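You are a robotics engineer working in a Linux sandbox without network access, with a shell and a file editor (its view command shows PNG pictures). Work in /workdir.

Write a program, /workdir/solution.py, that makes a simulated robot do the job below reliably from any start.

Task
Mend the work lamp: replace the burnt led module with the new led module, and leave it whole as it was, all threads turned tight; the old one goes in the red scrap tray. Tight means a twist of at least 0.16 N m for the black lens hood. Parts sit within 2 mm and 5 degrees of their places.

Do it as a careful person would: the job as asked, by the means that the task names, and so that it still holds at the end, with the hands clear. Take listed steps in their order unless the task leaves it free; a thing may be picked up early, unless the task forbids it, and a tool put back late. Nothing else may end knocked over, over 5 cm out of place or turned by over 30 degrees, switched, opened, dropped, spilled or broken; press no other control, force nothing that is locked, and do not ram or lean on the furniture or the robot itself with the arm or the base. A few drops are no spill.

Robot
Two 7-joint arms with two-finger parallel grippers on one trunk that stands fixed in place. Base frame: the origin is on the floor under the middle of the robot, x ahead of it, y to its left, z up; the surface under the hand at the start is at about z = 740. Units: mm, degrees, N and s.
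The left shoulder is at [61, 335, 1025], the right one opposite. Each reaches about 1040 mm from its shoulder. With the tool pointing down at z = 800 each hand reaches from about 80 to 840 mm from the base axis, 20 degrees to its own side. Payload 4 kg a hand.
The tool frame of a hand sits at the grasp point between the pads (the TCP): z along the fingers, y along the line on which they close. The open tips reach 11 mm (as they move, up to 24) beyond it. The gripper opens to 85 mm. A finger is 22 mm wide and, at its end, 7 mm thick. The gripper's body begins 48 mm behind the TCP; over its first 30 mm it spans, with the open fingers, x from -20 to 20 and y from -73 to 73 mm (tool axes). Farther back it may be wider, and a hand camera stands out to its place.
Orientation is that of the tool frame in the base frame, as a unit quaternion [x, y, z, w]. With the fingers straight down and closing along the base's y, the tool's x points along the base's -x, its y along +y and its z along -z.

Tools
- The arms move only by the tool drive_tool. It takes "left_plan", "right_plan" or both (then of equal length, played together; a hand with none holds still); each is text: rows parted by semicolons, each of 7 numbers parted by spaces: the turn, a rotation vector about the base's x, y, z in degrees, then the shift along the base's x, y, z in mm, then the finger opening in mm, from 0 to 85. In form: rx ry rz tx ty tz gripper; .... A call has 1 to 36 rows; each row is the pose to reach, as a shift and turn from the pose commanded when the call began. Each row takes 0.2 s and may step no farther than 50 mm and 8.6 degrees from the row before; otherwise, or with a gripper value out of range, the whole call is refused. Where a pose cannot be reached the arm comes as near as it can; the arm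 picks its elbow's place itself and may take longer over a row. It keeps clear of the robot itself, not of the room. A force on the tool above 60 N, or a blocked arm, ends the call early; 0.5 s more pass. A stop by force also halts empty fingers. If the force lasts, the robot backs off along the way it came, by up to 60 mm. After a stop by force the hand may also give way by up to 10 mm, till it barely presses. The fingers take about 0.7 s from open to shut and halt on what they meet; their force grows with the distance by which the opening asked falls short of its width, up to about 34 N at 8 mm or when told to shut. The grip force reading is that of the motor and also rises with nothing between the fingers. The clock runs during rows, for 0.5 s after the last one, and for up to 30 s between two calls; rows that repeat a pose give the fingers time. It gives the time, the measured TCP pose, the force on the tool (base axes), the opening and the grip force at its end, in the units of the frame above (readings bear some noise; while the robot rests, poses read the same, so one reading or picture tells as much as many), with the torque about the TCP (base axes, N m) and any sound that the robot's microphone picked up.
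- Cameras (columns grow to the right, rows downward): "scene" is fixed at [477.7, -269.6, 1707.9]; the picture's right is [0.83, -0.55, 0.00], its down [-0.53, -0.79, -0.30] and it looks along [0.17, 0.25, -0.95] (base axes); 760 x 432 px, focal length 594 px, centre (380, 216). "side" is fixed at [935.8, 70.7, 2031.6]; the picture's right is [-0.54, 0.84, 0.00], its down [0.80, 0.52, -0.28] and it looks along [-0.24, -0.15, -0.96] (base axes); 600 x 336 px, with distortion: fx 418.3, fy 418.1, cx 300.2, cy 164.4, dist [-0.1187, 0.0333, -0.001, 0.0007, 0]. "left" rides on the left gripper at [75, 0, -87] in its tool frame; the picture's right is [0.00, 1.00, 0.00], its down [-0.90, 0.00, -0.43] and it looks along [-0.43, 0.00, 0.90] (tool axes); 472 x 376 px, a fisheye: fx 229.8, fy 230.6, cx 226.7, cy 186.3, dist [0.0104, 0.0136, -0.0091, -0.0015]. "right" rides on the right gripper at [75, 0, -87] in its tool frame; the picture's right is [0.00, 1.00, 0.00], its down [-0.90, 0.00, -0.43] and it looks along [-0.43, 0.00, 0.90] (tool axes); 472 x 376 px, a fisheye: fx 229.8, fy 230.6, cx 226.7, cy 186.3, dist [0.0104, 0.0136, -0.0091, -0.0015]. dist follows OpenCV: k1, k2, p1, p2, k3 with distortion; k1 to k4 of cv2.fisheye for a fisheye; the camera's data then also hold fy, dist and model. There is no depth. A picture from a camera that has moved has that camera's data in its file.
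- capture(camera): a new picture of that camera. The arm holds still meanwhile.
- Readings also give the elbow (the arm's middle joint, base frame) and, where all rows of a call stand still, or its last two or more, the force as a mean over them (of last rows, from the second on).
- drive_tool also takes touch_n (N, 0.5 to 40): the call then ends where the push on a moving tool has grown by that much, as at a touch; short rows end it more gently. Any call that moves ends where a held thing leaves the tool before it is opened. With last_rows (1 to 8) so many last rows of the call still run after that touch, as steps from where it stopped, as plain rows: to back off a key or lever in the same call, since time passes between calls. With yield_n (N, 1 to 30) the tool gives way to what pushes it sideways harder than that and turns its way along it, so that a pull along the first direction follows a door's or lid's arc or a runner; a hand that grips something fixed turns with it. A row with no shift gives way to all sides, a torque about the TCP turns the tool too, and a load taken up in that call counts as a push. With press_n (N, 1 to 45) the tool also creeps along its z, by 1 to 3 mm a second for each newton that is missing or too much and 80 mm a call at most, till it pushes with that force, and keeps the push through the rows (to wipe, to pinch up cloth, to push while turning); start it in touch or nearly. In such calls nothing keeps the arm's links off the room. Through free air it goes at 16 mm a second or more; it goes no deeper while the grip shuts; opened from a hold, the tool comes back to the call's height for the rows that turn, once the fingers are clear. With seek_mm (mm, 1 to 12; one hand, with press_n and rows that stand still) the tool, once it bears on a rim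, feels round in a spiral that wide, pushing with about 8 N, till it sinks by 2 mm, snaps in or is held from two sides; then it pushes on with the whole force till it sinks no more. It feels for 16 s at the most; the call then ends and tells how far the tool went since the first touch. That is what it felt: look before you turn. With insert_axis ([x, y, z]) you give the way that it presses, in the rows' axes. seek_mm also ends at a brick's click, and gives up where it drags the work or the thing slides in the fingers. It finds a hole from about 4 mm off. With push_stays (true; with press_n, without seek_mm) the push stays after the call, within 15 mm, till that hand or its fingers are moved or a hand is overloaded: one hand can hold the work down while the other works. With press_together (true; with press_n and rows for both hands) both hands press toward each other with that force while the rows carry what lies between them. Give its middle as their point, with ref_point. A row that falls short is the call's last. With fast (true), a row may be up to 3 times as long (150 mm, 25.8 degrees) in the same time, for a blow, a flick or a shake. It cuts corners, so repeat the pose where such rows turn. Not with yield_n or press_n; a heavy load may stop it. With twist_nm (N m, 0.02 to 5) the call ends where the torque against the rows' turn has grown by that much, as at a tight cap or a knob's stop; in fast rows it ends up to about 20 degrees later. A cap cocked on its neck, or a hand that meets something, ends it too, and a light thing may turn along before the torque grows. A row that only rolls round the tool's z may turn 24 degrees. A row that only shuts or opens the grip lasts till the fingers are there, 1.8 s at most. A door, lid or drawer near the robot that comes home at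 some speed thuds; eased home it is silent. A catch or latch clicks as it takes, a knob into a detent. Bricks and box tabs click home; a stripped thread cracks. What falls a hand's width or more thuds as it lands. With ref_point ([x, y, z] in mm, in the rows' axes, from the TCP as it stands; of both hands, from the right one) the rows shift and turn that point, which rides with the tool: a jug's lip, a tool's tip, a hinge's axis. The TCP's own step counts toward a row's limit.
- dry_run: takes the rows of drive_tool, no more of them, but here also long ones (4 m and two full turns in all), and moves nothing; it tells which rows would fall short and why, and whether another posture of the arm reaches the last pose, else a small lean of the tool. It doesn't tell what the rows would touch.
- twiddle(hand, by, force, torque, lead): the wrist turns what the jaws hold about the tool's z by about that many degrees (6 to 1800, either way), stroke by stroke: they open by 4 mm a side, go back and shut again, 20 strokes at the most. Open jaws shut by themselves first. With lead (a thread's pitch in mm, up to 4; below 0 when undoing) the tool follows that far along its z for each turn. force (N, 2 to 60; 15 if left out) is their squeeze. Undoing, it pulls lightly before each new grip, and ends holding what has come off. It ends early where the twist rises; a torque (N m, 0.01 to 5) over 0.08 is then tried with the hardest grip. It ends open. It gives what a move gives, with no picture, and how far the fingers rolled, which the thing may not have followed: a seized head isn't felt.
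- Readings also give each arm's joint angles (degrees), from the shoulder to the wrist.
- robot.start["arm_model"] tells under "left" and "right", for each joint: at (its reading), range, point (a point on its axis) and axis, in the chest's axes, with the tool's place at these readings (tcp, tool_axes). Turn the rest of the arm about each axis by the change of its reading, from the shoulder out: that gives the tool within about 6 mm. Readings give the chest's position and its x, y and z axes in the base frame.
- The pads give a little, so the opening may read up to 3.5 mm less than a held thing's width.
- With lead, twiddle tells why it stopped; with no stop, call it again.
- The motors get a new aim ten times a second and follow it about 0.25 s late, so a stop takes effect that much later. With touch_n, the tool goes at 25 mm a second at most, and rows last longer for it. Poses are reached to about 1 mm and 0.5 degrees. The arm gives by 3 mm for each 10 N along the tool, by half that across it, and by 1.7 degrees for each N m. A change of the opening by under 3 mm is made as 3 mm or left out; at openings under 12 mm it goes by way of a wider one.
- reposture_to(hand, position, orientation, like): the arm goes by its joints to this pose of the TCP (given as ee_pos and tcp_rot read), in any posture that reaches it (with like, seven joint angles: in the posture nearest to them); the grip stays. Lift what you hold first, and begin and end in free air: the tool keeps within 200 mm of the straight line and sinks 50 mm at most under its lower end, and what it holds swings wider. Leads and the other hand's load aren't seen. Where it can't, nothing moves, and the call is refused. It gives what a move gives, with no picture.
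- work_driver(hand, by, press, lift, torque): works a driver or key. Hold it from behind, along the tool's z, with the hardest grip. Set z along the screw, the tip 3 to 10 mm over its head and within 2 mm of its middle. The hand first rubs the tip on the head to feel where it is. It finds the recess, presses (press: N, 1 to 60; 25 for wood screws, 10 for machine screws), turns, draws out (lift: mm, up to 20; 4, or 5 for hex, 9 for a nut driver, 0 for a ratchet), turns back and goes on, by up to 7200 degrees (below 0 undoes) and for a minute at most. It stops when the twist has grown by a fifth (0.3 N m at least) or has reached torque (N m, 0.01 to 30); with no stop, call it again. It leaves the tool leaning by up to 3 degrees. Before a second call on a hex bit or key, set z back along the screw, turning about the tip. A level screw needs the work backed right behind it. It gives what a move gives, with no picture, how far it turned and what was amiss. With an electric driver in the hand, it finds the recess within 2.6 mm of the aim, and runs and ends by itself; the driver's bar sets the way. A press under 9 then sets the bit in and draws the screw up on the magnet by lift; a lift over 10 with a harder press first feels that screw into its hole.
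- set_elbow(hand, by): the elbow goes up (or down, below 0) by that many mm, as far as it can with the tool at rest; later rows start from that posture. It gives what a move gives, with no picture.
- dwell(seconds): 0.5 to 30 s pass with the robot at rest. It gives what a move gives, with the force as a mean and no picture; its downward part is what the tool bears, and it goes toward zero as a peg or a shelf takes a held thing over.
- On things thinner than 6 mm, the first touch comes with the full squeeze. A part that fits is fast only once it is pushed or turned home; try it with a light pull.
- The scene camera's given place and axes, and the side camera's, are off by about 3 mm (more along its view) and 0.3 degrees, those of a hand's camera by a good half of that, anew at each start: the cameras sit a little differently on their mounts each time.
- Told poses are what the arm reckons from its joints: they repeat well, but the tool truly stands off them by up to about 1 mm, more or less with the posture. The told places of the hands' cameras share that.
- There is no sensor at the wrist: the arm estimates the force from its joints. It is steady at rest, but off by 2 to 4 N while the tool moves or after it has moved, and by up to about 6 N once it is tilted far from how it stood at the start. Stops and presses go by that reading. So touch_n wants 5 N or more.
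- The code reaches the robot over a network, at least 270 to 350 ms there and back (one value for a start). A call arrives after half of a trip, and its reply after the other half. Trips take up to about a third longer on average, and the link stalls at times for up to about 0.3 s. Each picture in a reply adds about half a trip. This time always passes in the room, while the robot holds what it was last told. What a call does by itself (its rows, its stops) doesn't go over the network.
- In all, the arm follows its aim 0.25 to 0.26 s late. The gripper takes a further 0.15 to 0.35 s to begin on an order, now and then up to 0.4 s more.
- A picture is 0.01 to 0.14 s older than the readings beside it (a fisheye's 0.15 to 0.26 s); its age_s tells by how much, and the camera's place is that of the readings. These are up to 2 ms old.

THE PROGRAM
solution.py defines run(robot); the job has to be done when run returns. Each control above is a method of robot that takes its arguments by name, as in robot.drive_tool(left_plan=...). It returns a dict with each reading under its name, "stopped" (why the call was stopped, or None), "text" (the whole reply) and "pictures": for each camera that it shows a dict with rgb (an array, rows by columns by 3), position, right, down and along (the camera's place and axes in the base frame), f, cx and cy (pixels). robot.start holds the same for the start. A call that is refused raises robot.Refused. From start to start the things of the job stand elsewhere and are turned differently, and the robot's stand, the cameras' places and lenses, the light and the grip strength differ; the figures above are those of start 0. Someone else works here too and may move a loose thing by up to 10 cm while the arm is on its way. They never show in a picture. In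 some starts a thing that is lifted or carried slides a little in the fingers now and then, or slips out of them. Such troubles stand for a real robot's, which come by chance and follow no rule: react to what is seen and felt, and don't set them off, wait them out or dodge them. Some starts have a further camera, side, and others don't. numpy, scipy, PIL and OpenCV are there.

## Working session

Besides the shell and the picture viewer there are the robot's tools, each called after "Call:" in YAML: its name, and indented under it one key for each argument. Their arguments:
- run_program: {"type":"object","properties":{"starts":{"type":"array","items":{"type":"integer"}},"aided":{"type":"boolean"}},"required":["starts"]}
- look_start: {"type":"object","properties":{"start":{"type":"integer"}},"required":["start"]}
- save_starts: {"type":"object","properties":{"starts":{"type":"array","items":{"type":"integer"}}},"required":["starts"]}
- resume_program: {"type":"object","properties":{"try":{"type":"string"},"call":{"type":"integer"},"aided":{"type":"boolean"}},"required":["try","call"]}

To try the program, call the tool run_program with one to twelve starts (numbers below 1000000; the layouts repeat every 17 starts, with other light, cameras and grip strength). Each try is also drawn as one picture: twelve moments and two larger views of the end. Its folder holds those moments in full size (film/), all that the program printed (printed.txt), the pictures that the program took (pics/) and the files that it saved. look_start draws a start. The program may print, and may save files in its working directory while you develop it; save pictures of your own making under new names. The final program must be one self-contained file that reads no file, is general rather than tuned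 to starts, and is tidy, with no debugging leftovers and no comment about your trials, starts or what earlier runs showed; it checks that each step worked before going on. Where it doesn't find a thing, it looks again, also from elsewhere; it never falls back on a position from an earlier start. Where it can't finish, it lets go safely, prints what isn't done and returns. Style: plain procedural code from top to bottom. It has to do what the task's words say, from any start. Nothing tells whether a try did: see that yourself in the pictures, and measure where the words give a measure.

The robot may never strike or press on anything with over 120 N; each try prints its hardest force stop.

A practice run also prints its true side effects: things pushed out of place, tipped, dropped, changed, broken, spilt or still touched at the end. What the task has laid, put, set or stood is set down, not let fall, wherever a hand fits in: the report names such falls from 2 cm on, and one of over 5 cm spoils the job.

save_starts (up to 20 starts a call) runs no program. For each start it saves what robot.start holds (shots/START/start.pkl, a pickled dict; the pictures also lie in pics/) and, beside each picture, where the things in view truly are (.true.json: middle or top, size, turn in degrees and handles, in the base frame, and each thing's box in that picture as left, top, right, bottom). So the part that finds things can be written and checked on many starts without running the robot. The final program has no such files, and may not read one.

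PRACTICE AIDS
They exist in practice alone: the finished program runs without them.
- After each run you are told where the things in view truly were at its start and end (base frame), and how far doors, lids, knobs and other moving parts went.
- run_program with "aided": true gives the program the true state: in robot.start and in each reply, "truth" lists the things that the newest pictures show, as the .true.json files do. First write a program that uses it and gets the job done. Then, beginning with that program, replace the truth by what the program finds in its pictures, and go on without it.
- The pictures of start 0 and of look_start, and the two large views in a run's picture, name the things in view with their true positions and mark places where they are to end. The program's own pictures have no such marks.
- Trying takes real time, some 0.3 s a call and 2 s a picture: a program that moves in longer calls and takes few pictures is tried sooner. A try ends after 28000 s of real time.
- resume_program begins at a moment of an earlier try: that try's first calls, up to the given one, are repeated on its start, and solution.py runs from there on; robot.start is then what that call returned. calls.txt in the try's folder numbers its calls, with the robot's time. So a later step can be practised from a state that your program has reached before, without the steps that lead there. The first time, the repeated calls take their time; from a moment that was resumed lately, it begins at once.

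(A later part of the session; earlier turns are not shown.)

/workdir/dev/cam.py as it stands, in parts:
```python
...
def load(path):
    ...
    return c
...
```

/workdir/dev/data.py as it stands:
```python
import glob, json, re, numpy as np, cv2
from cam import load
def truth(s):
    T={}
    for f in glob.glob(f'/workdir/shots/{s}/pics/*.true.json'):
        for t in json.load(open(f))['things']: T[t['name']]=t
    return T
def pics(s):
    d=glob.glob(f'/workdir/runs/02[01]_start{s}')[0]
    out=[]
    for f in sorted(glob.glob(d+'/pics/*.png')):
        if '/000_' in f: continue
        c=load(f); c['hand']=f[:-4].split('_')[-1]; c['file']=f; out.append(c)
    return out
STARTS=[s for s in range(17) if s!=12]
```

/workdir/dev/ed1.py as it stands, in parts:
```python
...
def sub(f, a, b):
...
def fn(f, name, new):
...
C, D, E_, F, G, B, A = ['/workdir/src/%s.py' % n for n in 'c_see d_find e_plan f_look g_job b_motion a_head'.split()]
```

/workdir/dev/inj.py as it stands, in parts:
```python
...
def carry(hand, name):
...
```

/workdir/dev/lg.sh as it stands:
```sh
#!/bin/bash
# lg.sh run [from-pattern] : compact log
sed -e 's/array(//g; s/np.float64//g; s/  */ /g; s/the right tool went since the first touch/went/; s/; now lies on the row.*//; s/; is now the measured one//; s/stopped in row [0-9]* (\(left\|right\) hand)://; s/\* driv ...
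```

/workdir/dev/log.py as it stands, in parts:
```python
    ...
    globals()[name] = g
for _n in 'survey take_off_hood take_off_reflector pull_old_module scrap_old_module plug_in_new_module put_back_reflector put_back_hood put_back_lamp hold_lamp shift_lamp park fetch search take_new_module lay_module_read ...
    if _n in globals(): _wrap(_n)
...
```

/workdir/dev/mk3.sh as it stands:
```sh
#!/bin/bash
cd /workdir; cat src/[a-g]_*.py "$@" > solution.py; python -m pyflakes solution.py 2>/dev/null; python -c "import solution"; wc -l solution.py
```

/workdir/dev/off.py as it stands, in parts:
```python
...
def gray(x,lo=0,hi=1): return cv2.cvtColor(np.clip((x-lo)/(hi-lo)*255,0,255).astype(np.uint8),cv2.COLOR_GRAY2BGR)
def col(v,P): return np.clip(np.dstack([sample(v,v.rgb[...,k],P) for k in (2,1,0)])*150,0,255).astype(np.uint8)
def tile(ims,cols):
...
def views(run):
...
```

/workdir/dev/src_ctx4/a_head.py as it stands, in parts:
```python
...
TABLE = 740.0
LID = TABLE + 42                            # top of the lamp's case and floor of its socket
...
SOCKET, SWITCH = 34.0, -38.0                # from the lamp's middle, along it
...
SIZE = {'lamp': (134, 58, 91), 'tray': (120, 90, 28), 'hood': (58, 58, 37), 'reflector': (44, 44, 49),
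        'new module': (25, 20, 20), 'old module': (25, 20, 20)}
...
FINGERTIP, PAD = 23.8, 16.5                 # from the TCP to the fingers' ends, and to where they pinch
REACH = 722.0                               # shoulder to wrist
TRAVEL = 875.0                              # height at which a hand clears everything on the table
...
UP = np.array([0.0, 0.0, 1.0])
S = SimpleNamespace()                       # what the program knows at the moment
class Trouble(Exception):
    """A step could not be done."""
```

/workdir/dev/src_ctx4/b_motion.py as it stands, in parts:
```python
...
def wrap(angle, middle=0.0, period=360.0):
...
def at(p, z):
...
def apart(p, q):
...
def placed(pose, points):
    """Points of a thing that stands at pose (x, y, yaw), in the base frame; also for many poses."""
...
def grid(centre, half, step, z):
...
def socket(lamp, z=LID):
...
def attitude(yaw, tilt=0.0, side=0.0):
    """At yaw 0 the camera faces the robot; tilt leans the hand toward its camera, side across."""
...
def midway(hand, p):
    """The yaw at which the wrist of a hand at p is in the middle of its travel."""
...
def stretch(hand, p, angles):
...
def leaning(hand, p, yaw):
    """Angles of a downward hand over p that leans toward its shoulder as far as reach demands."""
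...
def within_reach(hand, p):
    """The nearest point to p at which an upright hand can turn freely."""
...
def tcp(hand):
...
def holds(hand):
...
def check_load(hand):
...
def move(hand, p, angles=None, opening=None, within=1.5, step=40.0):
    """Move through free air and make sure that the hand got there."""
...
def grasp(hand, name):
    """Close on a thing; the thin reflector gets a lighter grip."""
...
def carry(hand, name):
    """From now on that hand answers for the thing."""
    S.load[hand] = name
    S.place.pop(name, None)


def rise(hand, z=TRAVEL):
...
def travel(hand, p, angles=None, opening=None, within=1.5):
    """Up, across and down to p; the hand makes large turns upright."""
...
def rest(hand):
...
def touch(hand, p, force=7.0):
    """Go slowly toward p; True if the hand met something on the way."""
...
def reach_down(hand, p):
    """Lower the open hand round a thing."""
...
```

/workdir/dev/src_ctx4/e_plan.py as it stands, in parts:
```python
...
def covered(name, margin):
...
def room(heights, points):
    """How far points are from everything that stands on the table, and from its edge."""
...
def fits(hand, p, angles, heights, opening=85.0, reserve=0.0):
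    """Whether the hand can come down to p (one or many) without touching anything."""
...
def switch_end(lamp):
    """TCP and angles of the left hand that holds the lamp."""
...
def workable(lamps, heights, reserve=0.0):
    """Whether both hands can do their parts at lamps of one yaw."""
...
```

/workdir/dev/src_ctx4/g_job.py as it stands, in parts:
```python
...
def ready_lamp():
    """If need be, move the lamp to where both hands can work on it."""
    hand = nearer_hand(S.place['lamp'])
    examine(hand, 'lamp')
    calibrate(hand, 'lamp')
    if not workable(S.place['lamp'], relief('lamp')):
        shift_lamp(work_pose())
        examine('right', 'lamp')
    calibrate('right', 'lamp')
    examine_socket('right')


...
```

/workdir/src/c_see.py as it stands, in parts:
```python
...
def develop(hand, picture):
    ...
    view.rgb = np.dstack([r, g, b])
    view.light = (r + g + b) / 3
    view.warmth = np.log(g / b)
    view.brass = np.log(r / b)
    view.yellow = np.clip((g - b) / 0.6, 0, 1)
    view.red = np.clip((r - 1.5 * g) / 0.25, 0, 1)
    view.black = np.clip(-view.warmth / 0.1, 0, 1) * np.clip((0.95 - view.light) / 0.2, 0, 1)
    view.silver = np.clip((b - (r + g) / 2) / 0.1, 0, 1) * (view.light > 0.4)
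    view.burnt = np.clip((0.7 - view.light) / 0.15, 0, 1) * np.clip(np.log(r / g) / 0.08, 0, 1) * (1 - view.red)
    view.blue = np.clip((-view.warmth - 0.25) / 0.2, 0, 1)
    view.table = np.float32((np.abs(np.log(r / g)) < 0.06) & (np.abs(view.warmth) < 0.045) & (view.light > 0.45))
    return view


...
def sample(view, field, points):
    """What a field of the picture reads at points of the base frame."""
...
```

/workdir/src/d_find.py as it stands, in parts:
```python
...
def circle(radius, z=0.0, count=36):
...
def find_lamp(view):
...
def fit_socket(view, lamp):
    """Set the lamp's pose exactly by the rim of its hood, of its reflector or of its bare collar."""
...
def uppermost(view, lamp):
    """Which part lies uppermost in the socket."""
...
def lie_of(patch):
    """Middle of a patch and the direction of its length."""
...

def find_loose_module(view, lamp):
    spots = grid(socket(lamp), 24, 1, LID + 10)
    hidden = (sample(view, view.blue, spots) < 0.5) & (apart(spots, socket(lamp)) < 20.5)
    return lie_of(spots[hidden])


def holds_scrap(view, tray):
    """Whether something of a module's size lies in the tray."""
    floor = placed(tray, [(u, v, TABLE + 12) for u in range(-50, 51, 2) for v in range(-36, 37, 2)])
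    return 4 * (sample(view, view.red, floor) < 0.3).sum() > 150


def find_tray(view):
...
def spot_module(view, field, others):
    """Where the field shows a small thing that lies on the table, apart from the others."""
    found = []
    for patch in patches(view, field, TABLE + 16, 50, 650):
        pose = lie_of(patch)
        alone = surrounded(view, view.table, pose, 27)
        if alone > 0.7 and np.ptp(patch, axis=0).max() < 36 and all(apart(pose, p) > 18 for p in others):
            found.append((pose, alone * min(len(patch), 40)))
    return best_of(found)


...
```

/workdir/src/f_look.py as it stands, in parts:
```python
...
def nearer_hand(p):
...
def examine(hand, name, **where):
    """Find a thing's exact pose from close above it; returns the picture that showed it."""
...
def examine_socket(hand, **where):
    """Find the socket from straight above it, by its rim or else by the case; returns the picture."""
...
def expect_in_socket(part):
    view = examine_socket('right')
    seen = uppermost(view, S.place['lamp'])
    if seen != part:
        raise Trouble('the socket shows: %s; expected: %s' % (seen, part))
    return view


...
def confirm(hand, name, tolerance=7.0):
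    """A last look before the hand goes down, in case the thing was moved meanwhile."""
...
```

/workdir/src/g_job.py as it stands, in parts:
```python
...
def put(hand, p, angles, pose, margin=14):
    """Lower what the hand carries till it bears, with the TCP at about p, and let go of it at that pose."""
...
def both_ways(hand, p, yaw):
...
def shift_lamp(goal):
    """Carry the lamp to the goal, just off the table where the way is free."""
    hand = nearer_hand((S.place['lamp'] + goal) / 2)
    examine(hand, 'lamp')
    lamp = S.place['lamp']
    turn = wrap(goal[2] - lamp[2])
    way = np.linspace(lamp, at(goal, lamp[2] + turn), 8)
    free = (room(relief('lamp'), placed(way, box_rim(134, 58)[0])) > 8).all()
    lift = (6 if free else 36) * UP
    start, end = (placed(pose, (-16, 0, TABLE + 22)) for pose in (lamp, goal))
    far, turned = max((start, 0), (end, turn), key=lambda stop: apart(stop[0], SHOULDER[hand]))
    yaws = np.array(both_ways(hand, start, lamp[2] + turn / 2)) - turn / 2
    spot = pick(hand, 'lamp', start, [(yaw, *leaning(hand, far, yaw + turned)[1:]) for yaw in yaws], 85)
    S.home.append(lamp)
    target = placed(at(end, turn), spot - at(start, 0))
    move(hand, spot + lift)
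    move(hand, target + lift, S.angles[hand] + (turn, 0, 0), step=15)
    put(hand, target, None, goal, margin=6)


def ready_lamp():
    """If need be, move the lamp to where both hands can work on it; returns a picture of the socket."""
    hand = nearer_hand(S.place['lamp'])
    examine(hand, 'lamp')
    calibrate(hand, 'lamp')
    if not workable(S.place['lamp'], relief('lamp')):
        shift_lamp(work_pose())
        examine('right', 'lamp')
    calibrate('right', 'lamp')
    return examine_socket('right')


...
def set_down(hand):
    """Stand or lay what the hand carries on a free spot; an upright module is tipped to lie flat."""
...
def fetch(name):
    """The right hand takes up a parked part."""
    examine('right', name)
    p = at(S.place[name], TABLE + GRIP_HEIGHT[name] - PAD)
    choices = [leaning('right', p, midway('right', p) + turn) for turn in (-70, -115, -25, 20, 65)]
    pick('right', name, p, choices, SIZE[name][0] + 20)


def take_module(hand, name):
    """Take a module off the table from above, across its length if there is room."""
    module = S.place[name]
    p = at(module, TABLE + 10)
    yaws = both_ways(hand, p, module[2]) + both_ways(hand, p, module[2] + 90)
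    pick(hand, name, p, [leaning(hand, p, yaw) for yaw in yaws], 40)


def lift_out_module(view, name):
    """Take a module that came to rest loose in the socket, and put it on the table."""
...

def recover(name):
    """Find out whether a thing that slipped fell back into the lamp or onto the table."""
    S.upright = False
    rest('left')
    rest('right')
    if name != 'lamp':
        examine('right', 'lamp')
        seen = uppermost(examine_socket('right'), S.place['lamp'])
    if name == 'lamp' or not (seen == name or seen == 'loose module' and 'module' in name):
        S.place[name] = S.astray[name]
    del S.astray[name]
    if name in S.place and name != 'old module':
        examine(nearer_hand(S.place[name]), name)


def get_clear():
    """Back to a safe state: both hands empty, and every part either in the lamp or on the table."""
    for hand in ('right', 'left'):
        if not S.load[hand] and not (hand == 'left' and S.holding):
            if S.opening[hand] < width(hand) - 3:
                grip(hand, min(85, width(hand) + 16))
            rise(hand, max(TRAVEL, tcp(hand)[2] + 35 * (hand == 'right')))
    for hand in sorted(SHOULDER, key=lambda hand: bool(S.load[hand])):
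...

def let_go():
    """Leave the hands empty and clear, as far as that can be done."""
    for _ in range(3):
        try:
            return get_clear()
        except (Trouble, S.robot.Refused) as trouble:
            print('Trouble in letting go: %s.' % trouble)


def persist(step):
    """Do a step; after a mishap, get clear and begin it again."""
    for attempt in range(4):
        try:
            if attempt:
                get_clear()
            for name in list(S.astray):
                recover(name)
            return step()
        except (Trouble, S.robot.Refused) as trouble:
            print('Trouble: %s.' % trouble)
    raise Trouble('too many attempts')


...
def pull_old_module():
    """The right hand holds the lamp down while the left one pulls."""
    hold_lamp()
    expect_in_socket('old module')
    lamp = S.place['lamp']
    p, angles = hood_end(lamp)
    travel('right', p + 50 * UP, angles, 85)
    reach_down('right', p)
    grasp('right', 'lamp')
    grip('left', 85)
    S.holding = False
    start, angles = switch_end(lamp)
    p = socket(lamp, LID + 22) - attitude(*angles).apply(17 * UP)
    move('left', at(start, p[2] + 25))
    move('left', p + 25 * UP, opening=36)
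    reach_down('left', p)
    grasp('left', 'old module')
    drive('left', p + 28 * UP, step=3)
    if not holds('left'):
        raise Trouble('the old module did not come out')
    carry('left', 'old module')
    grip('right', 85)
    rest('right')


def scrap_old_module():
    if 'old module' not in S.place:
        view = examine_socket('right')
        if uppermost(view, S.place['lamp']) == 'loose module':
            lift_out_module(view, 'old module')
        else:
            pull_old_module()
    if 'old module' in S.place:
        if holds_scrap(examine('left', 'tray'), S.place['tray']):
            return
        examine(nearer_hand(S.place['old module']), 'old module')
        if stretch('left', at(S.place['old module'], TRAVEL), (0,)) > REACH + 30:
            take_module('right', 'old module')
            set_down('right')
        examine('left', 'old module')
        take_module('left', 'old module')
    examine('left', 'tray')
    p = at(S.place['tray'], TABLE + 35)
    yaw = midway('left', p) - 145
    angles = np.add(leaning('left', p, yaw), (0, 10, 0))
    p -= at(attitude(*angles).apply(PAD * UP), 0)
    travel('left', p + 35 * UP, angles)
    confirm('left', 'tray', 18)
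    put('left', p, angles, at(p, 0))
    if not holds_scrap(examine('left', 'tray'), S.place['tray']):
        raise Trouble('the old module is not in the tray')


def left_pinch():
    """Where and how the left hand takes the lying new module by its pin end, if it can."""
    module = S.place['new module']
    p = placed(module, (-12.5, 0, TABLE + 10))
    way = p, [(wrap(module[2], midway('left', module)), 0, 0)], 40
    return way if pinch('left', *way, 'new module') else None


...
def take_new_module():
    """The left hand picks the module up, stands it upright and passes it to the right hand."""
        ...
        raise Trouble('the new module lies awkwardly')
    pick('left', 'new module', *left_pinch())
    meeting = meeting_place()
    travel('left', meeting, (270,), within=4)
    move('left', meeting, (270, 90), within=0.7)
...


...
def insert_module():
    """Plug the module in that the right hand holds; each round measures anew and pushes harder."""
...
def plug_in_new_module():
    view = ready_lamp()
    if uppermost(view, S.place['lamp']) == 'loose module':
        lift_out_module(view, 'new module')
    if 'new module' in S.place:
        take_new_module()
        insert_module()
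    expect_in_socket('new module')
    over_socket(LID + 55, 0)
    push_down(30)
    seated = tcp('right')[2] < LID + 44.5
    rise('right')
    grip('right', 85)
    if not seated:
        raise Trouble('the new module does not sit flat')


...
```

```bash
cd /workdir && for s in 2 3 8 9; do echo == $s; dev/lg.sh 037_start$s | grep -e SLIP -e '!!' -e holds_scrap -e find_loose -e 'land ' -e 'snap' -e lift_out -e ' recover' | cut -c1-170 | sed 's/held thing//'; done
```

```text
== 2
 264.6 #93 SLIP made right reflector after 22 [ 501. -103. 839.] now ([501, -103, 797], -108, 0) lens ([501, -103, 819], -108, 0)
 264.6 #93 !! TROUBLE the reflector slipped out of the right hand
 275.9 #98 recover reflector
 394.5 #169 SLIP made left old module after 24 [508. -88. 866.] now ([512, -105, 794], -110, 58) lens ([605, -188, 776], -107, 0)
 394.5 #169 !! TROUBLE the old module slipped out of the left hand
 402.6 #173 recover old module
 416.5 #185 lift_out_module . old module
 416.5 #185 find_loose_module . [ 513. -70.4 -109.1] -> ([ 511.3, -105.1, -16.9]), ([512, -105, 794], -110, 58), ([663, -284, 750], -154, 90))
 434.7 #196 SLIP made right old module after 62 [509. -96. 874.] now ([609, -139, 753], -113, 180) lens ([605, -188, 776], -107, 0)
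 434.7 #196 !! TROUBLE the old module slipped out of the right hand
 438.7 #198 recover old module
 460.6 #211 holds_scrap . [697.8 27.3 55.5] -> True
 492.5 #231 !! TROUBLE the lamp slipped out of the right hand
 500.2 #234 recover lamp
 581.6 #287 SLIP made right new module after 63 [ 660. -284. 830.] now ([588, -312, 750], -75, 90) lens ([605, -188, 776], -107, 0)
 581.6 #287 !! TROUBLE the new module slipped out of the right hand
 586.9 #289 recover new module
 694.6 #357 SLIP made left new module after 61 [ 497. -184. 826.] now ([493, -185, 750], -69, 90) lens ([605, -188, 776], -107, 0)
 694.6 #357 !! TROUBLE the new module slipped out of the left hand
 702.2 #361 recover new module
 856.3 #445 land [454.3 -27.3 822. ] -> [0.12, 1.21, -2.8]
 859.4 #446 {'touch_n': 22} right [453.8 -28.2 813.7] F [-1.9, 0.8, 3.6] w 19.6 ['heard: snap', " TOUCH
 975.4 #520 SLIP made right hood after 61 [ 471. -298. 828.] now ([471, -297, 758], -18, 0) lens ([454, -28, 819], -85, 0)
 975.4 #520 !! TROUBLE the hood slipped out of the right hand
 984.7 #525 recover hood
1216.0 #597 SLIP made right lamp after 34 [471. 17. 813.] now ([469, 4, 765], -111, 0) lens ([457, -28, 818], -80, 0)
1216.0 #597 !! TROUBLE the lamp slipped out of the right hand
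1223.5 #600 recover lamp
== 3
 283.4 #101 SLIP made left old module after 57 [525. -65. 875.] now ([443, -177, 750], 39, 90) lens ([390, -235, 776], -112, 0)
 283.4 #101 !! TROUBLE the old module slipped out of the left hand
 289.2 #104 recover old module
 309.5 #116 holds_scrap . [450.9 121. 86. ] -> True
 323.5 #125 !! TROUBLE there is no room to take the lamp
 339.4 #134 !! TROUBLE there is no room to take the lamp
 353.6 #143 !! TROUBLE there is no room to take the lamp
 369.6 #152 !! TROUBLE there is no room to take the lamp
== 8
 194.6 #49 SLIP made right hood after 14 [ 556. -159. 848.] now ([557, -159, 805], -16, 0) lens ([557, -159, 819], -108, 0)
 196.2 #50 !! TROUBLE the hood slipped out of the right hand
 215.8 #57 recover hood
 332.7 #116 SLIP made right reflector after 60 [ 552. -179. 876.] now ([557, -242, 762], 142, 90) lens ([491, -264, 752], 117, 175)
 332.7 #116 !! TROUBLE the reflector slipped out of the right hand
 344.8 #121 recover reflector
 381.9 #150 !! TROUBLE the reflector does not show clearly
 422.4 #174 SLIP made right lamp after 21 [562. -95. 785.] now ([558, -109, 765], -107, 0) lens ([491, -264, 752], 117, 175)
 513.2 #224 SLIP made left old module after 52 [554. -72. 875.] now ([562, -96, 795], 155, 180) lens ([491, -264, 752], 117, 175)
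 513.2 #224 !! TROUBLE the old module slipped out of the left hand
 520.4 #227 recover old module
 539.6 #239 holds_scrap . [721.2 101.5 63.3] -> True
 580.8 #262 SLIP made right lamp after 41 [531. -66. 816.] now ([529, -81, 765], -105, 0) lens ([491, -264, 752], 117, 175)
 617.1 #288 !! TROUBLE the new module is no longer where it was
 632.9 #297 !! TROUBLE there is no room to take the lamp
 647.4 #306 !! TROUBLE there is no room to take the lamp
 659.9 #315 !! TROUBLE there is no room to take the lamp
== 9
 232.2 #66 SLIP made right reflector after 55 [578. -1. 873.] now ([579, -1, 797], -79, 0) lens ([580, -2, 819], -78, 0)
 232.2 #66 !! TROUBLE the reflector slipped out of the right hand
 243.8 #71 recover reflector
 358.4 #139 SLIP made left old module after 18 [576. 14. 859.] now ([578, 8, 792], 160, 90) lens ([521, -296, 776], -78, 0)
 358.4 #139 !! TROUBLE the old module slipped out of the left hand
 364.8 #143 recover old module
 379.7 #156 lift_out_module . old module
 379.7 #156 find_loose_module . [572.6 32.8 -78.9] -> ([578.7, 9.1, 81.3]), ([578, 8, 792], 160, 90), ([723, 22, 750], 34, 90))
 393.6 #164 SLIP made right old module after 19 [578. 10. 834.] now ([577, 5, 792], 168, 90) lens ([521, -296, 776], -78, 0)
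 393.6 #164 !! TROUBLE the old module slipped out of the right hand
 401.2 #167 recover old module
 414.0 #178 lift_out_module . old module
 414.0 #178 find_loose_module . [572.7 32.4 -78.9] -> ([577.1, 6.5, -82.9]), ([577, 5, 792], 168, 90), ([723, 22, 750], 34, 90))
 445.6 #194 holds_scrap . [732.9 171.7 109.9] -> True
 487.8 #219 SLIP made left new module after 21 [722. 22. 788.] now ([723, 23, 750], -57, 90) lens ([521, -296, 776], -78, 0)
 487.8 #219 !! TROUBLE the new module slipped out of the left hand
 496.9 #224 recover new module
 624.0 #293 !! TROUBLE the left hand does not reach [ 670. -100. 875.]
 656.0 #313 !! TROUBLE there is no room to take the new module
 678.2 #327 !! TROUBLE there is no room to take the new module
```

```bash
cd /workdir/dev && cat > t1.py <<'E'
from off import *
ims=[]
def top(v,p,z,half=80,step=2/3):
    g=grid(p,half,step,z)[::-1,::-1]
    return col(v,g),g
V=views('037_start8'); print({n:v.position.round().tolist() for n,v in V.items() if 120<n<152 or 226<n<240})
L=[n for n in V if 120<n<152]
for n in L[2:6]:
    ims.append(top(V[n],(530,-245),755)[0])
for n in L[2:6]:
    g=top(V[n],(530,-245),755)[1]; ims.append(gray(sample(V[n],V[n].silver,g)))
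for n in [n for n in V if 226<n<240][:3]:
    ims.append(top(V[n],V[n].position,770)[0])
V=views('037_start3'); ims.append(top(V[116],V[116].position,752)[0]); 
cv2.imwrite('m.png',tile(ims,4))
v=V[116]; print(sample(v,v.red,placed((450.9,121,86),[(u,0,752) for u in range(-50,51,5)])), [sample(v,v.rgb[...,k],np.array([[450,121,752.]])) for k in range(3)])
E
python t1.py
```

```text
{124: [568.0, -126.0, 937.0], 128: [558.0, -158.0, 943.0], 132: [553.0, -179.0, 938.0], 135: [562.0, -242.0, 1012.0], 137: [580.0, -214.0, 1097.0], 139: [650.0, -114.0, 1097.0], 142: [553.0, -240.0, 937.0], 146: [553.0, -240.0, 938.0], 150: [553.0, -240.0, 938.0], 230: [544.0, -86.0, 936.0], 234: [534.0, -120.0, 941.0], 239: [720.0, 97.0, 937.0]}
[1.   0.57 0.61 0.71 0.78 0.86 0.86 0.93 0.96 0.89 0.79 0.83 0.83 0.77 0.73 0.65 0.6  0.55 0.54 0.44 0.98] [array([0.96], dtype=float32), array([0.51], dtype=float32), array([0.56], dtype=float32)]
```

View /workdir/dev/m.png

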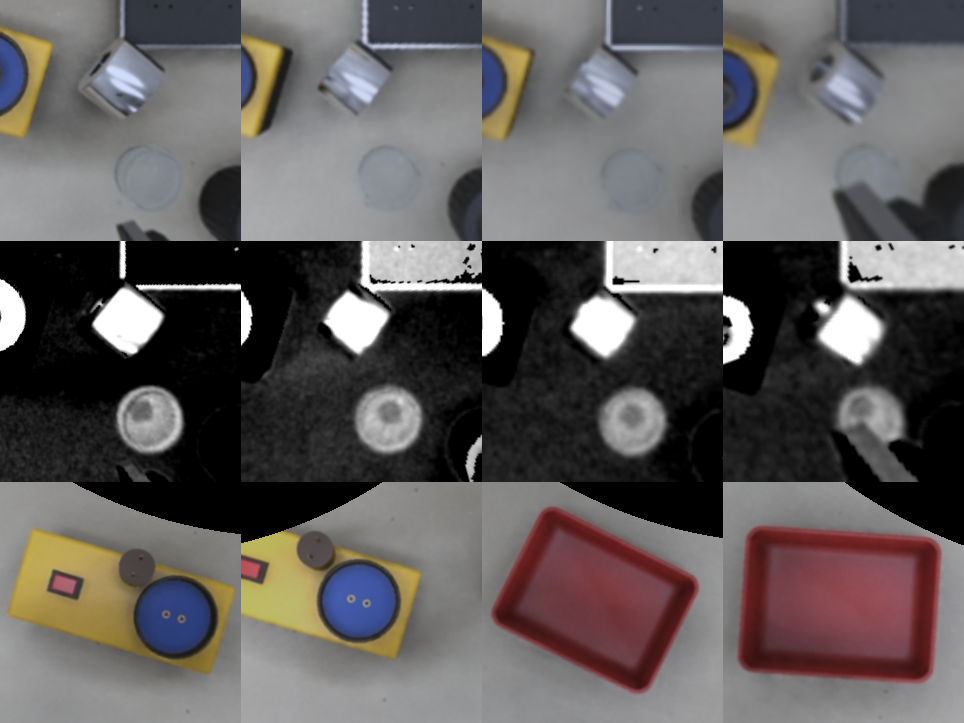

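```bash
cd /workdir && dev/lg.sh 037_start9 | awk '/#26[0-9] /{f=1} f' | head -22 | cut -c1-190; python - <<'E'
import json,glob
d=json.load(open(glob.glob('/workdir/shots/0/pics/*scene*.true.json')[0]))
for t in d['things']: print({k:v for k,v in t.items() if k!='box'})
E
```

```text
 558.1 #260 grasp left new module -> ([722. , 23.1, 769.4]), 19.6, 43.6)
 560.3 #261 held left new module [-0.9 -0.4 19.1 90. 90. ] at [722. 23. 875.]
 566.5 #264 {'touch_n': 6} left [494. 184.2 768.8] F [0, 0.6, 2] w 19.6 [" TOUCH
 579.0 #271 examine left new module -> ([496.2, 185.2, 89.3]), 'true', ([496, 183, 750], -29, 90))
 579.0 #271 examine_lying left -> (True, [496.2, 185.2, 59.7]))
 588.9 #276 examine left new module -> ([498. , 184.3, 63.3]), 'true', ([496, 183, 750], -29, 90))
 588.9 #276 examine_lying left -> (True, [498. , 184.6, 59.5]))
 588.9 #276 calibrate left new module -> [-0. -1. 0.]
 595.9 #280 examine left new module -> ([497.7, 184.7, 85.1]), 'true', ([496, 183, 750], -29, 90))
 595.9 #280 examine_lying left -> (True, [497.7, 184.7, 61.2]))
 602.9 #284 confirm left new module -> ('true', ([496, 183, 750], -29, 90))
 608.0 #286 grasp left new module -> ([492. , 173.8, 767.2]), 19.6, 43.6)
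 608.0 #286 meeting_place -> [ 670. -100. 875.]
 610.2 #287 held left new module [-11.3 -0.1 16.9 -90.2 90. ] at [491. 173. 875.]
 618.2 #289 held left new module [ -9.8 0.2 17.4 -107. 90. ] at [653. -76. 875.]
 618.2 #289 SHORT left [ 670. -100. 875.] [270. 0. 0.] miss 30 skew 19 [34.6, 76.3, 14.2, 2.2, -14, 101.4, -105.4]
 619.8 #290 held left new module [ -9.9 0.6 17.9 -104. 90. ] at [654. -78. 875.]
 619.8 #290 SHORT left [ 670. -100. 875.] [270. 0. 0.] miss 27 skew 15 [34.7, 76.5, 15.5, 1.7, -15.2, 101.3, -108.8]
 621.4 #291 SHORT left [ 670. -100. 875.] [270. 0. 0.] miss 24 skew 13 [34.9, 76.4, 16.8, 2, -16.4, 100.7, -111.6]
 622.8 #292 SHORT left [ 670. -100. 875.] [270. 0. 0.] miss 24 skew 12 [34.7, 76.6, 16.6, 1.7, -16.6, 100.7, -112.6]
 624.0 #293 SHORT left [ 670. -100. 875.] [270. 0. 0.] miss 23 skew 11 [34.7, 76.8, 16.6, 1.2, -16.7, 100.8, -113.8]
 624.0 #293 !! TROUBLE the left hand does not reach [ 670. -100. 875.]
{'name': 'yellow lamp body', 'centre': [729.0, -153.0, 765.0], 'size': [134.0, 58.0, 50.0], 'yaw': -62.0, 'tilt': 0, 'foot_top_z': [740.0, 790.0]}
{'name': 'reflector', 'centre': [745.0, -183.0, 797.0], 'size': [44.0, 44.0, 30.0], 'yaw': -62.0, 'tilt': 0, 'foot_top_z': [782.0, 812.0]}
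{'name': 'lens', 'centre': [745.0, -183.0, 818.0], 'size': [44.0, 44.0, 25.0], 'yaw': -62.0, 'tilt': 0, 'foot_top_z': [806.0, 831.0]}
{'name': 'new led module', 'centre': [588.0, -144.0, 750.0], 'size': [20.0, 20.0, 25.0], 'yaw': -157.0, 'tilt': 90, 'foot_top_z': [740.0, 760.0]}
{'name': 'black lens hood', 'centre': [745.0, -183.0, 801.0], 'size': [58.0, 58.0, 37.0], 'yaw': -62.0, 'tilt': 0, 'foot_top_z': [782.0, 819.0]}
{'name': 'burnt led module', 'centre': [745.0, -183.0, 788.0], 'size': [20.0, 20.0, 25.0], 'yaw': -62.0, 'tilt': 0, 'foot_top_z': [776.0, 801.0]}
{'name': 'scrap tray', 'top': [598.0, 127.0, 744.0], 'size': [108.0, 78.0], 'yaw': -103.0}
{'name': 'red scrap tray', 'centre': [598.0, 127.0, 754.0], 'size': [120.0, 90.0, 28.0], 'yaw': -103.0, 'tilt': 0, 'foot_top_z': [740.0, 768.0]}
```

```bash
cd /workdir/dev && cat > ed2.py <<'E'
from ed1 import *
sub(C, "    view.burnt = np.clip((0.7 - view.light) / 0.15, 0, 1) * np.clip(np.log(r / g) / 0.08, 0, 1) * (1 - view.red)\n",
 "    view.burnt = np.float32((view.light < 0.62) & (r > 1.04 * g) & (r < 1.33 * g) & (view.warmth < 0.2))\n")
fn(D, 'find_loose_module', '''
def find_loose_module(view, lamp):
    """Pose of a module that lies loose in the socket or on the case, or None."""
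    u, v = np.meshgrid(np.arange(-65, 66), np.arange(-27, 28))
    spots, out = placed(lamp, np.dstack([u, v, np.full(u.shape, LID)])), np.hypot(u - SOCKET, v)
    case = (out > 28.5) & ((np.abs(u - SWITCH) > 12.5) | (np.abs(v) > 9.5))
    hidden = (out < 21) & (sample(view, view.blue, spots) < 0.5) | case & (sample(view, view.yellow, spots) < 0.3)
    hidden = ndimage.binary_opening(hidden, np.ones((4, 4)))
    if (hidden & (out > 13)).sum() < 12:
        return None
    return lie_of(spots[hidden] + (view.position - spots[hidden]) * 10 / (view.position[2] - LID))
''')
sub(D, "4 * (sample(view, view.red, floor) < 0.3).sum() > 150", "4 * (sample(view, view.rgb[..., 0] / view.rgb[..., 1], floor) < 1.33).sum() > 150")
sub(D, "alone > 0.7", "alone > 0.5")
fn(E_, 'relief', '''
def relief(without=None, margin=2):
    """Heights over the table, grown by some cells; the unknown counts as low at its edge and tall farther in."""
    unknown = ~S.bare
    behind = np.cumsum(S.bare, 0) > 0
    heights = unknown * 30 + behind * 6 * np.maximum(ndimage.distance_transform_edt(unknown) - 3, 0)
    for name in S.place:
        if name != without:
            heights = np.maximum(heights, covered(name, 2) * SIZE[name][2])
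    return ndimage.maximum_filter(heights, 2 * margin + 1)
''')
fn(G, 'pinch', '''
def pinch(hand, p, angles, opening, heights):
    """The TCP at which the pads meet p, or None if there is no room for the hand."""
    turned = attitude(*angles)
    spot = p - turned.apply(PAD * UP)
    tips = turned.apply([(x, y * (opening / 2 + 7), FINGERTIP) for x in (-11, 11) for y in (-1, 1)])
    spot[2] = max(spot[2], TABLE + 2 - tips[:, 2].min())
    if abs(angles[0] - midway(hand, p)) < 158 and fits(hand, spot, angles, heights, opening, reserve=-8):
        return spot
    return None
''')
fn(G, 'pick', '''
def pick(hand, name, choices, opening):
    """Take a thing off the table by the first choice of pinch point and angles that leaves room."""
    for heights, (p, angles) in itertools.product([relief(name), relief(name, 0)], choices):
        spot = pinch(hand, p, angles, opening, heights)
        if spot is not None:
            travel(hand, at(spot, max(spot[2] + 20, TABLE + SIZE[name][2] + 32)), angles, opening)
            confirm(hand, name)
            reach_down(hand, spot)
            grasp(hand, name)
            carry(hand, name)
            return spot
    raise Trouble('there is no room to take the ' + name)
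''')
sub(G, "pick(hand, 'lamp', start, [(yaw, *leaning(hand, far, yaw + turned)[1:]) for yaw in yaws], 85)",
       "pick(hand, 'lamp', [(start, (yaw, *leaning(hand, far, yaw + turned)[1:])) for yaw in yaws], 80)")
sub(G, """    choices = [leaning('right', p, midway('right', p) + turn) for turn in (-70, -115, -25, 20, 65)]
    pick('right', name, p, choices, SIZE[name][0] + 20)
""", """    choices = [(p, leaning('right', p, midway('right', p) + turn)) for turn in (-70, -92, -48, -115, -25, -3, 20, 42, 65)]
    pick('right', name, choices, SIZE[name][0] + 20)
""")
fn(G, 'take_module', '''
def take_module(hand, name):
    """Take a module off the table from above, across its length and by its middle if there is room."""
    module = S.place[name]
    points = placed(module, np.vstack([np.zeros(3), circle(6, count=4)]) + (TABLE + 10) * UP)
    yaws = both_ways(hand, module, module[2]) + both_ways(hand, module, module[2] + 90)
    pick(hand, name, [(p, leaning(hand, p, yaw)) for yaw in yaws for p in points], 42)
''')
fn(G, 'lift_out_module', '''
def lift_off_lamp(name, module):
    """Take a module that came to rest on the lamp, with the fingertips no lower than the collar."""
    p = at(module, LID + 7.5 + FINGERTIP)
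    travel('right', p + 35 * UP, both_ways('right', p, module[2])[:1], 40)
    if touch('right', p, 5):
        move('right', tcp('right') + 0.5 * UP)
    grasp('right', name)
    carry('right', name)
    set_down('right')
''')
fn(G, 'recover', '''
def recover(name):
    """Find out where a thing that slipped came to rest, and take it out of the way if need be."""
    S.upright = False
    rest('left')
    rest('right')
    if name != 'lamp':
        examine('right', 'lamp')
        view = examine_socket('right')
        module = find_loose_module(view, S.place['lamp']) if 'module' in name else None
        if module is not None:
            return lift_off_lamp(name, module)
        if uppermost(view, S.place['lamp']) == name:
            return S.astray.pop(name)
    S.place[name] = S.astray[name]
    if name != 'old module' or not holds_scrap(examine('left', 'tray'), S.place['tray']):
        examine(nearer_hand(S.place[name]), name)
    del S.astray[name]
    if name in ('hood', 'reflector') and not workable(S.place['lamp'], relief('lamp')):
        fetch(name)
        set_down('right')
''')
sub(G, "    S.place.pop(name, None)\n" if False else "def let_go", "def let_go")
sub(B, "    S.place.pop(name, None)\n", "    S.place.pop(name, None)\n    S.astray.pop(name, None)\n")
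fn(G, 'scrap_old_module', '''
def scrap_old_module():
    if 'old module' not in S.place:
        pull_old_module()
    elif holds_scrap(examine('left', 'tray'), S.place['tray']):
        return
    else:
        examine(nearer_hand(S.place['old module']), 'old module')
        if stretch('left', at(S.place['old module'], TRAVEL), (0,)) > REACH + 30:
            take_module('right', 'old module')
            set_down('right')
        examine('left', 'old module')
        take_module('left', 'old module')
    examine('left', 'tray')
    p = at(S.place['tray'], TABLE + 35)
    yaw = midway('left', p) - 145
    angles = np.add(leaning('left', p, yaw), (0, 10, 0))
    p -= at(attitude(*angles).apply(PAD * UP), 0)
    travel('left', p + 35 * UP, angles)
    confirm('left', 'tray', 18)
    put('left', p, angles, at(p, 0))
    if not holds_scrap(examine('left', 'tray'), S.place['tray']):
        raise Trouble('the old module is not in the tray')
''')
sub(G, """    if not holds('left'):
        raise Trouble('the old module did not come out')
    carry('left', 'old module')
""", """    carry('left', 'old module')
    check_load('left')
""")
fn(G, 'left_pinch', '''
def left_pinch():
    """Where and how the left hand takes the lying new module by its pin end, if it can."""
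    module = S.place['new module']
    way = placed(module, (-12.5, 0, TABLE + 10)), (wrap(module[2], midway('left', module)), 0, 0)
    return None if pinch('left', *way, 40, relief('new module')) is None else way
''')
sub(G, "pick('left', 'new module', *left_pinch())", "pick('left', 'new module', [left_pinch()], 40)")
sub(G, "travel('left', meeting, (270,), within=4)", "travel('left', within_reach('left', meeting), (270,), within=4)")
sub(G, """    \"\"\"If need be, move the lamp to where both hands can work on it; returns a picture of the socket.\"\"\"""", """    \"\"\"If need be, move the lamp to where both hands can work on it.\"\"\"""")
sub(G, "    return examine_socket('right')\n", "    examine_socket('right')\n")
sub(G, """    view = ready_lamp()
    if uppermost(view, S.place['lamp']) == 'loose module':
        lift_out_module(view, 'new module')
    if 'new module' in S.place:
        take_new_module()
        insert_module()
    expect_in_socket('new module')
""", """    if 'new module' in S.place:
        examine('right', 'lamp')
        if stretch('left', *switch_end(S.place['lamp'])) > REACH:
            ready_lamp()
        take_new_module()
        insert_module()
    if uppermost(examine_socket('right'), S.place['lamp']) != 'new module':
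        S.astray['new module'] = socket(S.place['lamp'], 0)
        raise Trouble('the new module is not in its socket')
""")
sub(G, "for attempt in range(4):", "for attempt in range(5):")
E
python ed2.py && cd .. && sed -i "s/lift_out_module/lift_off_lamp/" dev/log.py && dev/mk3.sh dev/log.py && cd dev && cat > t1.py <<'E'
from off import *
for run,ns in (('037_start8',(234,)),('037_start9',(156,178)),('037_start2',(185,)),('033_start4',(281,293)),('034_start5',(111,151,267))):
    V=views(run)
    for n in ns:
        v=V[n]; l=find_lamp(v); l=fit_socket(v,l) if l is not None else None
        print(run,n,None if l is None else find_loose_module(v,l))
for run in ('037_start3','037_start9','037_start2'):
    V=views(run)
    print(run,[(n,p.round().tolist()) for n,v in V.items() for p in [spot_module(v,v.burnt,[])] if p is not None][:14])
    print([(n,holds_scrap(v,t)) for n,v in V.items() if v.position[2]<950 and v.hand=='left' for t in [find_tray(v)] if t is not None and apart(t,v.position)<20])
E
python t1.py
```

```text
1410 solution.py
037_start8 234 [570.09 -64.27  75.86]
037_start9 156 [578.25  10.48  68.85]
037_start9 178 [576.58   7.91 -87.73]
037_start2 185 None
033_start4 281 [ 626.63 -106.66   46.71]
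033_start4 293 [ 626.27 -107.37   45.97]
034_start5 111 None
034_start5 151 None
034_start5 267 None
037_start3 [(2, [517.0, -133.0, -46.0]), (4, [786.0, 270.0, -86.0]), (9, [744.0, 88.0, 65.0]), (12, [292.0, -27.0, -32.0]), (16, [440.0, 31.0, -61.0]), (20, [625.0, -455.0, -39.0]), (29, [297.0, 49.0, -84.0]), (34, [292.0, -29.0, -39.0]), (60, [419.0, -117.0, 58.0]), (80, [430.0, -114.0, -82.0]), (107, [444.0, -172.0, 39.0]), (111, [443.0, -174.0, -21.0]), (121, [445.0, -172.0, 26.0]), (125, [444.0, -172.0, 33.0])]
[(116, np.False_)]
037_start9 [(3, [562.0, -50.0, 8.0]), (7, [702.0, 121.0, -66.0]), (10, [749.0, 42.0, 27.0]), (13, [499.0, -120.0, 46.0]), (16, [441.0, -58.0, -71.0]), (20, [808.0, -239.0, -21.0]), (24, [442.0, 14.0, -60.0]), (29, [440.0, -78.0, 82.0]), (34, [439.0, 40.0, -24.0]), (38, [505.0, -147.0, 40.0]), (78, [483.0, -107.0, 75.0]), (82, [500.0, -84.0, 67.0]), (97, [500.0, -86.0, 69.0]), (101, [500.0, -116.0, 70.0])]
[(194, np.False_)]
037_start2 [(3, [842.0, -38.0, 20.0]), (7, [537.0, -35.0, 4.0]), (10, [386.0, -124.0, -28.0]), (14, [690.0, -351.0, -30.0]), (18, [469.0, 90.0, -57.0]), (22, [558.0, -250.0, -60.0]), (26, [495.0, -393.0, -16.0]), (30, [449.0, -170.0, 14.0]), (48, [390.0, -367.0, -89.0]), (83, [390.0, -133.0, -84.0]), (105, [476.0, -261.0, -6.0]), (109, [402.0, 13.0, -63.0]), (113, [390.0, -69.0, -81.0]), (147, [390.0, -326.0, -89.0])]
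[(211, np.False_)]
```

```bash
cd /workdir/dev && cat > t1.py <<'E'
from off import *
ims=[]
V=views('037_start3')
for n in (4,111,60):
    v=V[n]; ims+= [np.ascontiguousarray(v.picture['rgb'][...,::-1])]
for n in (4,111,60):
    v=V[n]; ims+= [gray(v.burnt)]
cv2.imwrite('m.png',cv2.resize(tile(ims,3),None,fx=0.8,fy=0.8,interpolation=cv2.INTER_AREA))
v=V[111]; g=grid((443,-177),5,2.5,758).reshape(-1,3); print([np.median(sample(v,v.rgb[...,k],g)) for k in range(3)])
V=views('037_start2'); v=V[185]; print(find_lamp(v), find_loose_module(v,np.array([513,-70.4,-109.1])))
E
python t1.py
```

```text
[np.float32(0.47480378), np.float32(0.42728388), np.float32(0.43178463)]
None [530.92 -58.6   67.71]
```

View /workdir/dev/m.png

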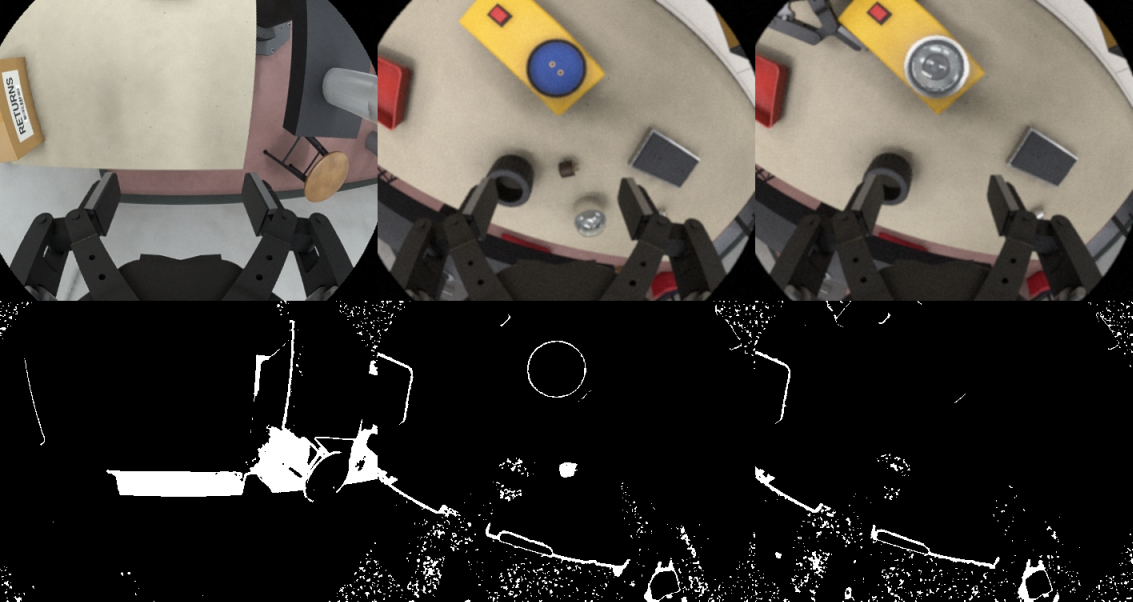

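```bash
cd /workdir/dev && cat > ed2.py <<'E'
from ed1 import *
sub(C, "    view.burnt = np.float32((view.light < 0.62) & (r > 1.04 * g) & (r < 1.33 * g) & (view.warmth < 0.2))\n",
 "    brown = (view.light < 0.62) & (r > 1.04 * g) & (r < 1.33 * g) & (view.warmth < 0.2)\n    view.burnt = np.float32(ndimage.binary_opening(brown, np.ones((6, 6))))\n")
sub(D, """    hidden = ndimage.binary_opening(hidden, np.ones((4, 4)))
    if (hidden & (out > 13)).sum() < 12:
""", """    hidden = ndimage.binary_opening(hidden & (sample(view, view.light, spots) > 0.2), np.ones((5, 5)))
    if hidden.sum() < 80:
""")
sub(G, """        examine('right', 'lamp')
        view = examine_socket('right')
        module = find_loose_module(view, S.place['lamp']) if 'module' in name else None
        if module is not None:
            return lift_off_lamp(name, module)
        if uppermost(view, S.place['lamp']) == name:
            return S.astray.pop(name)
""", """        view = examine('right', 'lamp')
        module = find_loose_module(view, S.place['lamp']) if 'module' in name else None
        if uppermost(examine_socket('right'), S.place['lamp']) == name:
            return S.astray.pop(name)
        if module is not None:
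            return lift_off_lamp(name, module)
""")
E
python ed2.py && cd .. && dev/mk3.sh dev/log.py && cd dev && cat > t1.py <<'E'
from off import *
for run,ns in (('037_start8',(230,)),('037_start9',(146,150,170,174)),('037_start2',(176,177,178,179,201,202)),('033_start4',(289,306)),('034_start5',range(140,151)),('037_start3',(107,))):
    V=views(run)
    for n in ns:
        if n not in V: continue
        v=V[n]; l=find_lamp(v)
        print(run,n,l if l is None else (apart(l,v.position).round(),find_loose_module(v,l)))
for run in ('037_start3','037_start9','037_start2'):
    V=views(run)
    print(run,[(n,p.round().astype(int).tolist()) for n,v in V.items() for p in [spot_module(v,v.burnt,[])] if p is not None][:14])
E
python t1.py
```

```text
1410 solution.py
037_start8 230 (np.float64(2.0), array([561.64, -94.94,  74.66]))
037_start9 170 (np.float64(1.0), array([576.2 ,   8.34, -84.61]))
037_start9 174 (np.float64(34.0), array([576.6 ,   8.69,  70.08]))
037_start2 176 (np.float64(1.0), array([ 510.61, -107.11,   10.01]))
037_start2 201 (np.float64(1.0), None)
033_start4 289 (np.float64(3.0), array([ 625.92, -106.89,   31.08]))
033_start4 306 (np.float64(2.0), array([ 623.36, -108.73,   29.5 ]))
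034_start5 147 (np.float64(1.0), None)
037_start3 107 (np.float64(1.0), None)
037_start3 [(29, [623, -99, 87]), (107, [444, -172, 39]), (111, [442, -174, -38]), (121, [445, -172, 38]), (125, [444, -172, 25]), (130, [444, -171, 53]), (134, [444, -172, 14]), (139, [444, -172, 38]), (143, [444, -172, 43]), (148, [445, -172, 18]), (152, [445, -172, 20])]
037_start9 [(74, [439, 135, -36]), (78, [471, -114, 56]), (82, [439, 150, -56]), (92, [633, 72, 86]), (119, [442, -11, -47]), (178, [463, -54, -21]), (194, [506, -72, 50]), (199, [450, -4, 38]), (203, [498, -75, 46]), (208, [505, -76, 28]), (213, [738, 108, 20]), (227, [469, -92, 45]), (231, [498, -74, 39]), (236, [503, -77, 23])]
037_start2 [(44, [403, 29, -45]), (48, [413, -235, 72]), (62, [388, -134, -57]), (83, [389, -3, -68]), (105, [389, -20, -39]), (113, [389, -22, -89]), (129, [389, -23, -88]), (147, [389, 4, -78]), (180, [389, -32, 79]), (201, [388, -50, -68]), (206, [602, -141, -41]), (211, [612, -137, 67]), (221, [384, -37, 86]), (225, [609, -139, -70])]
```

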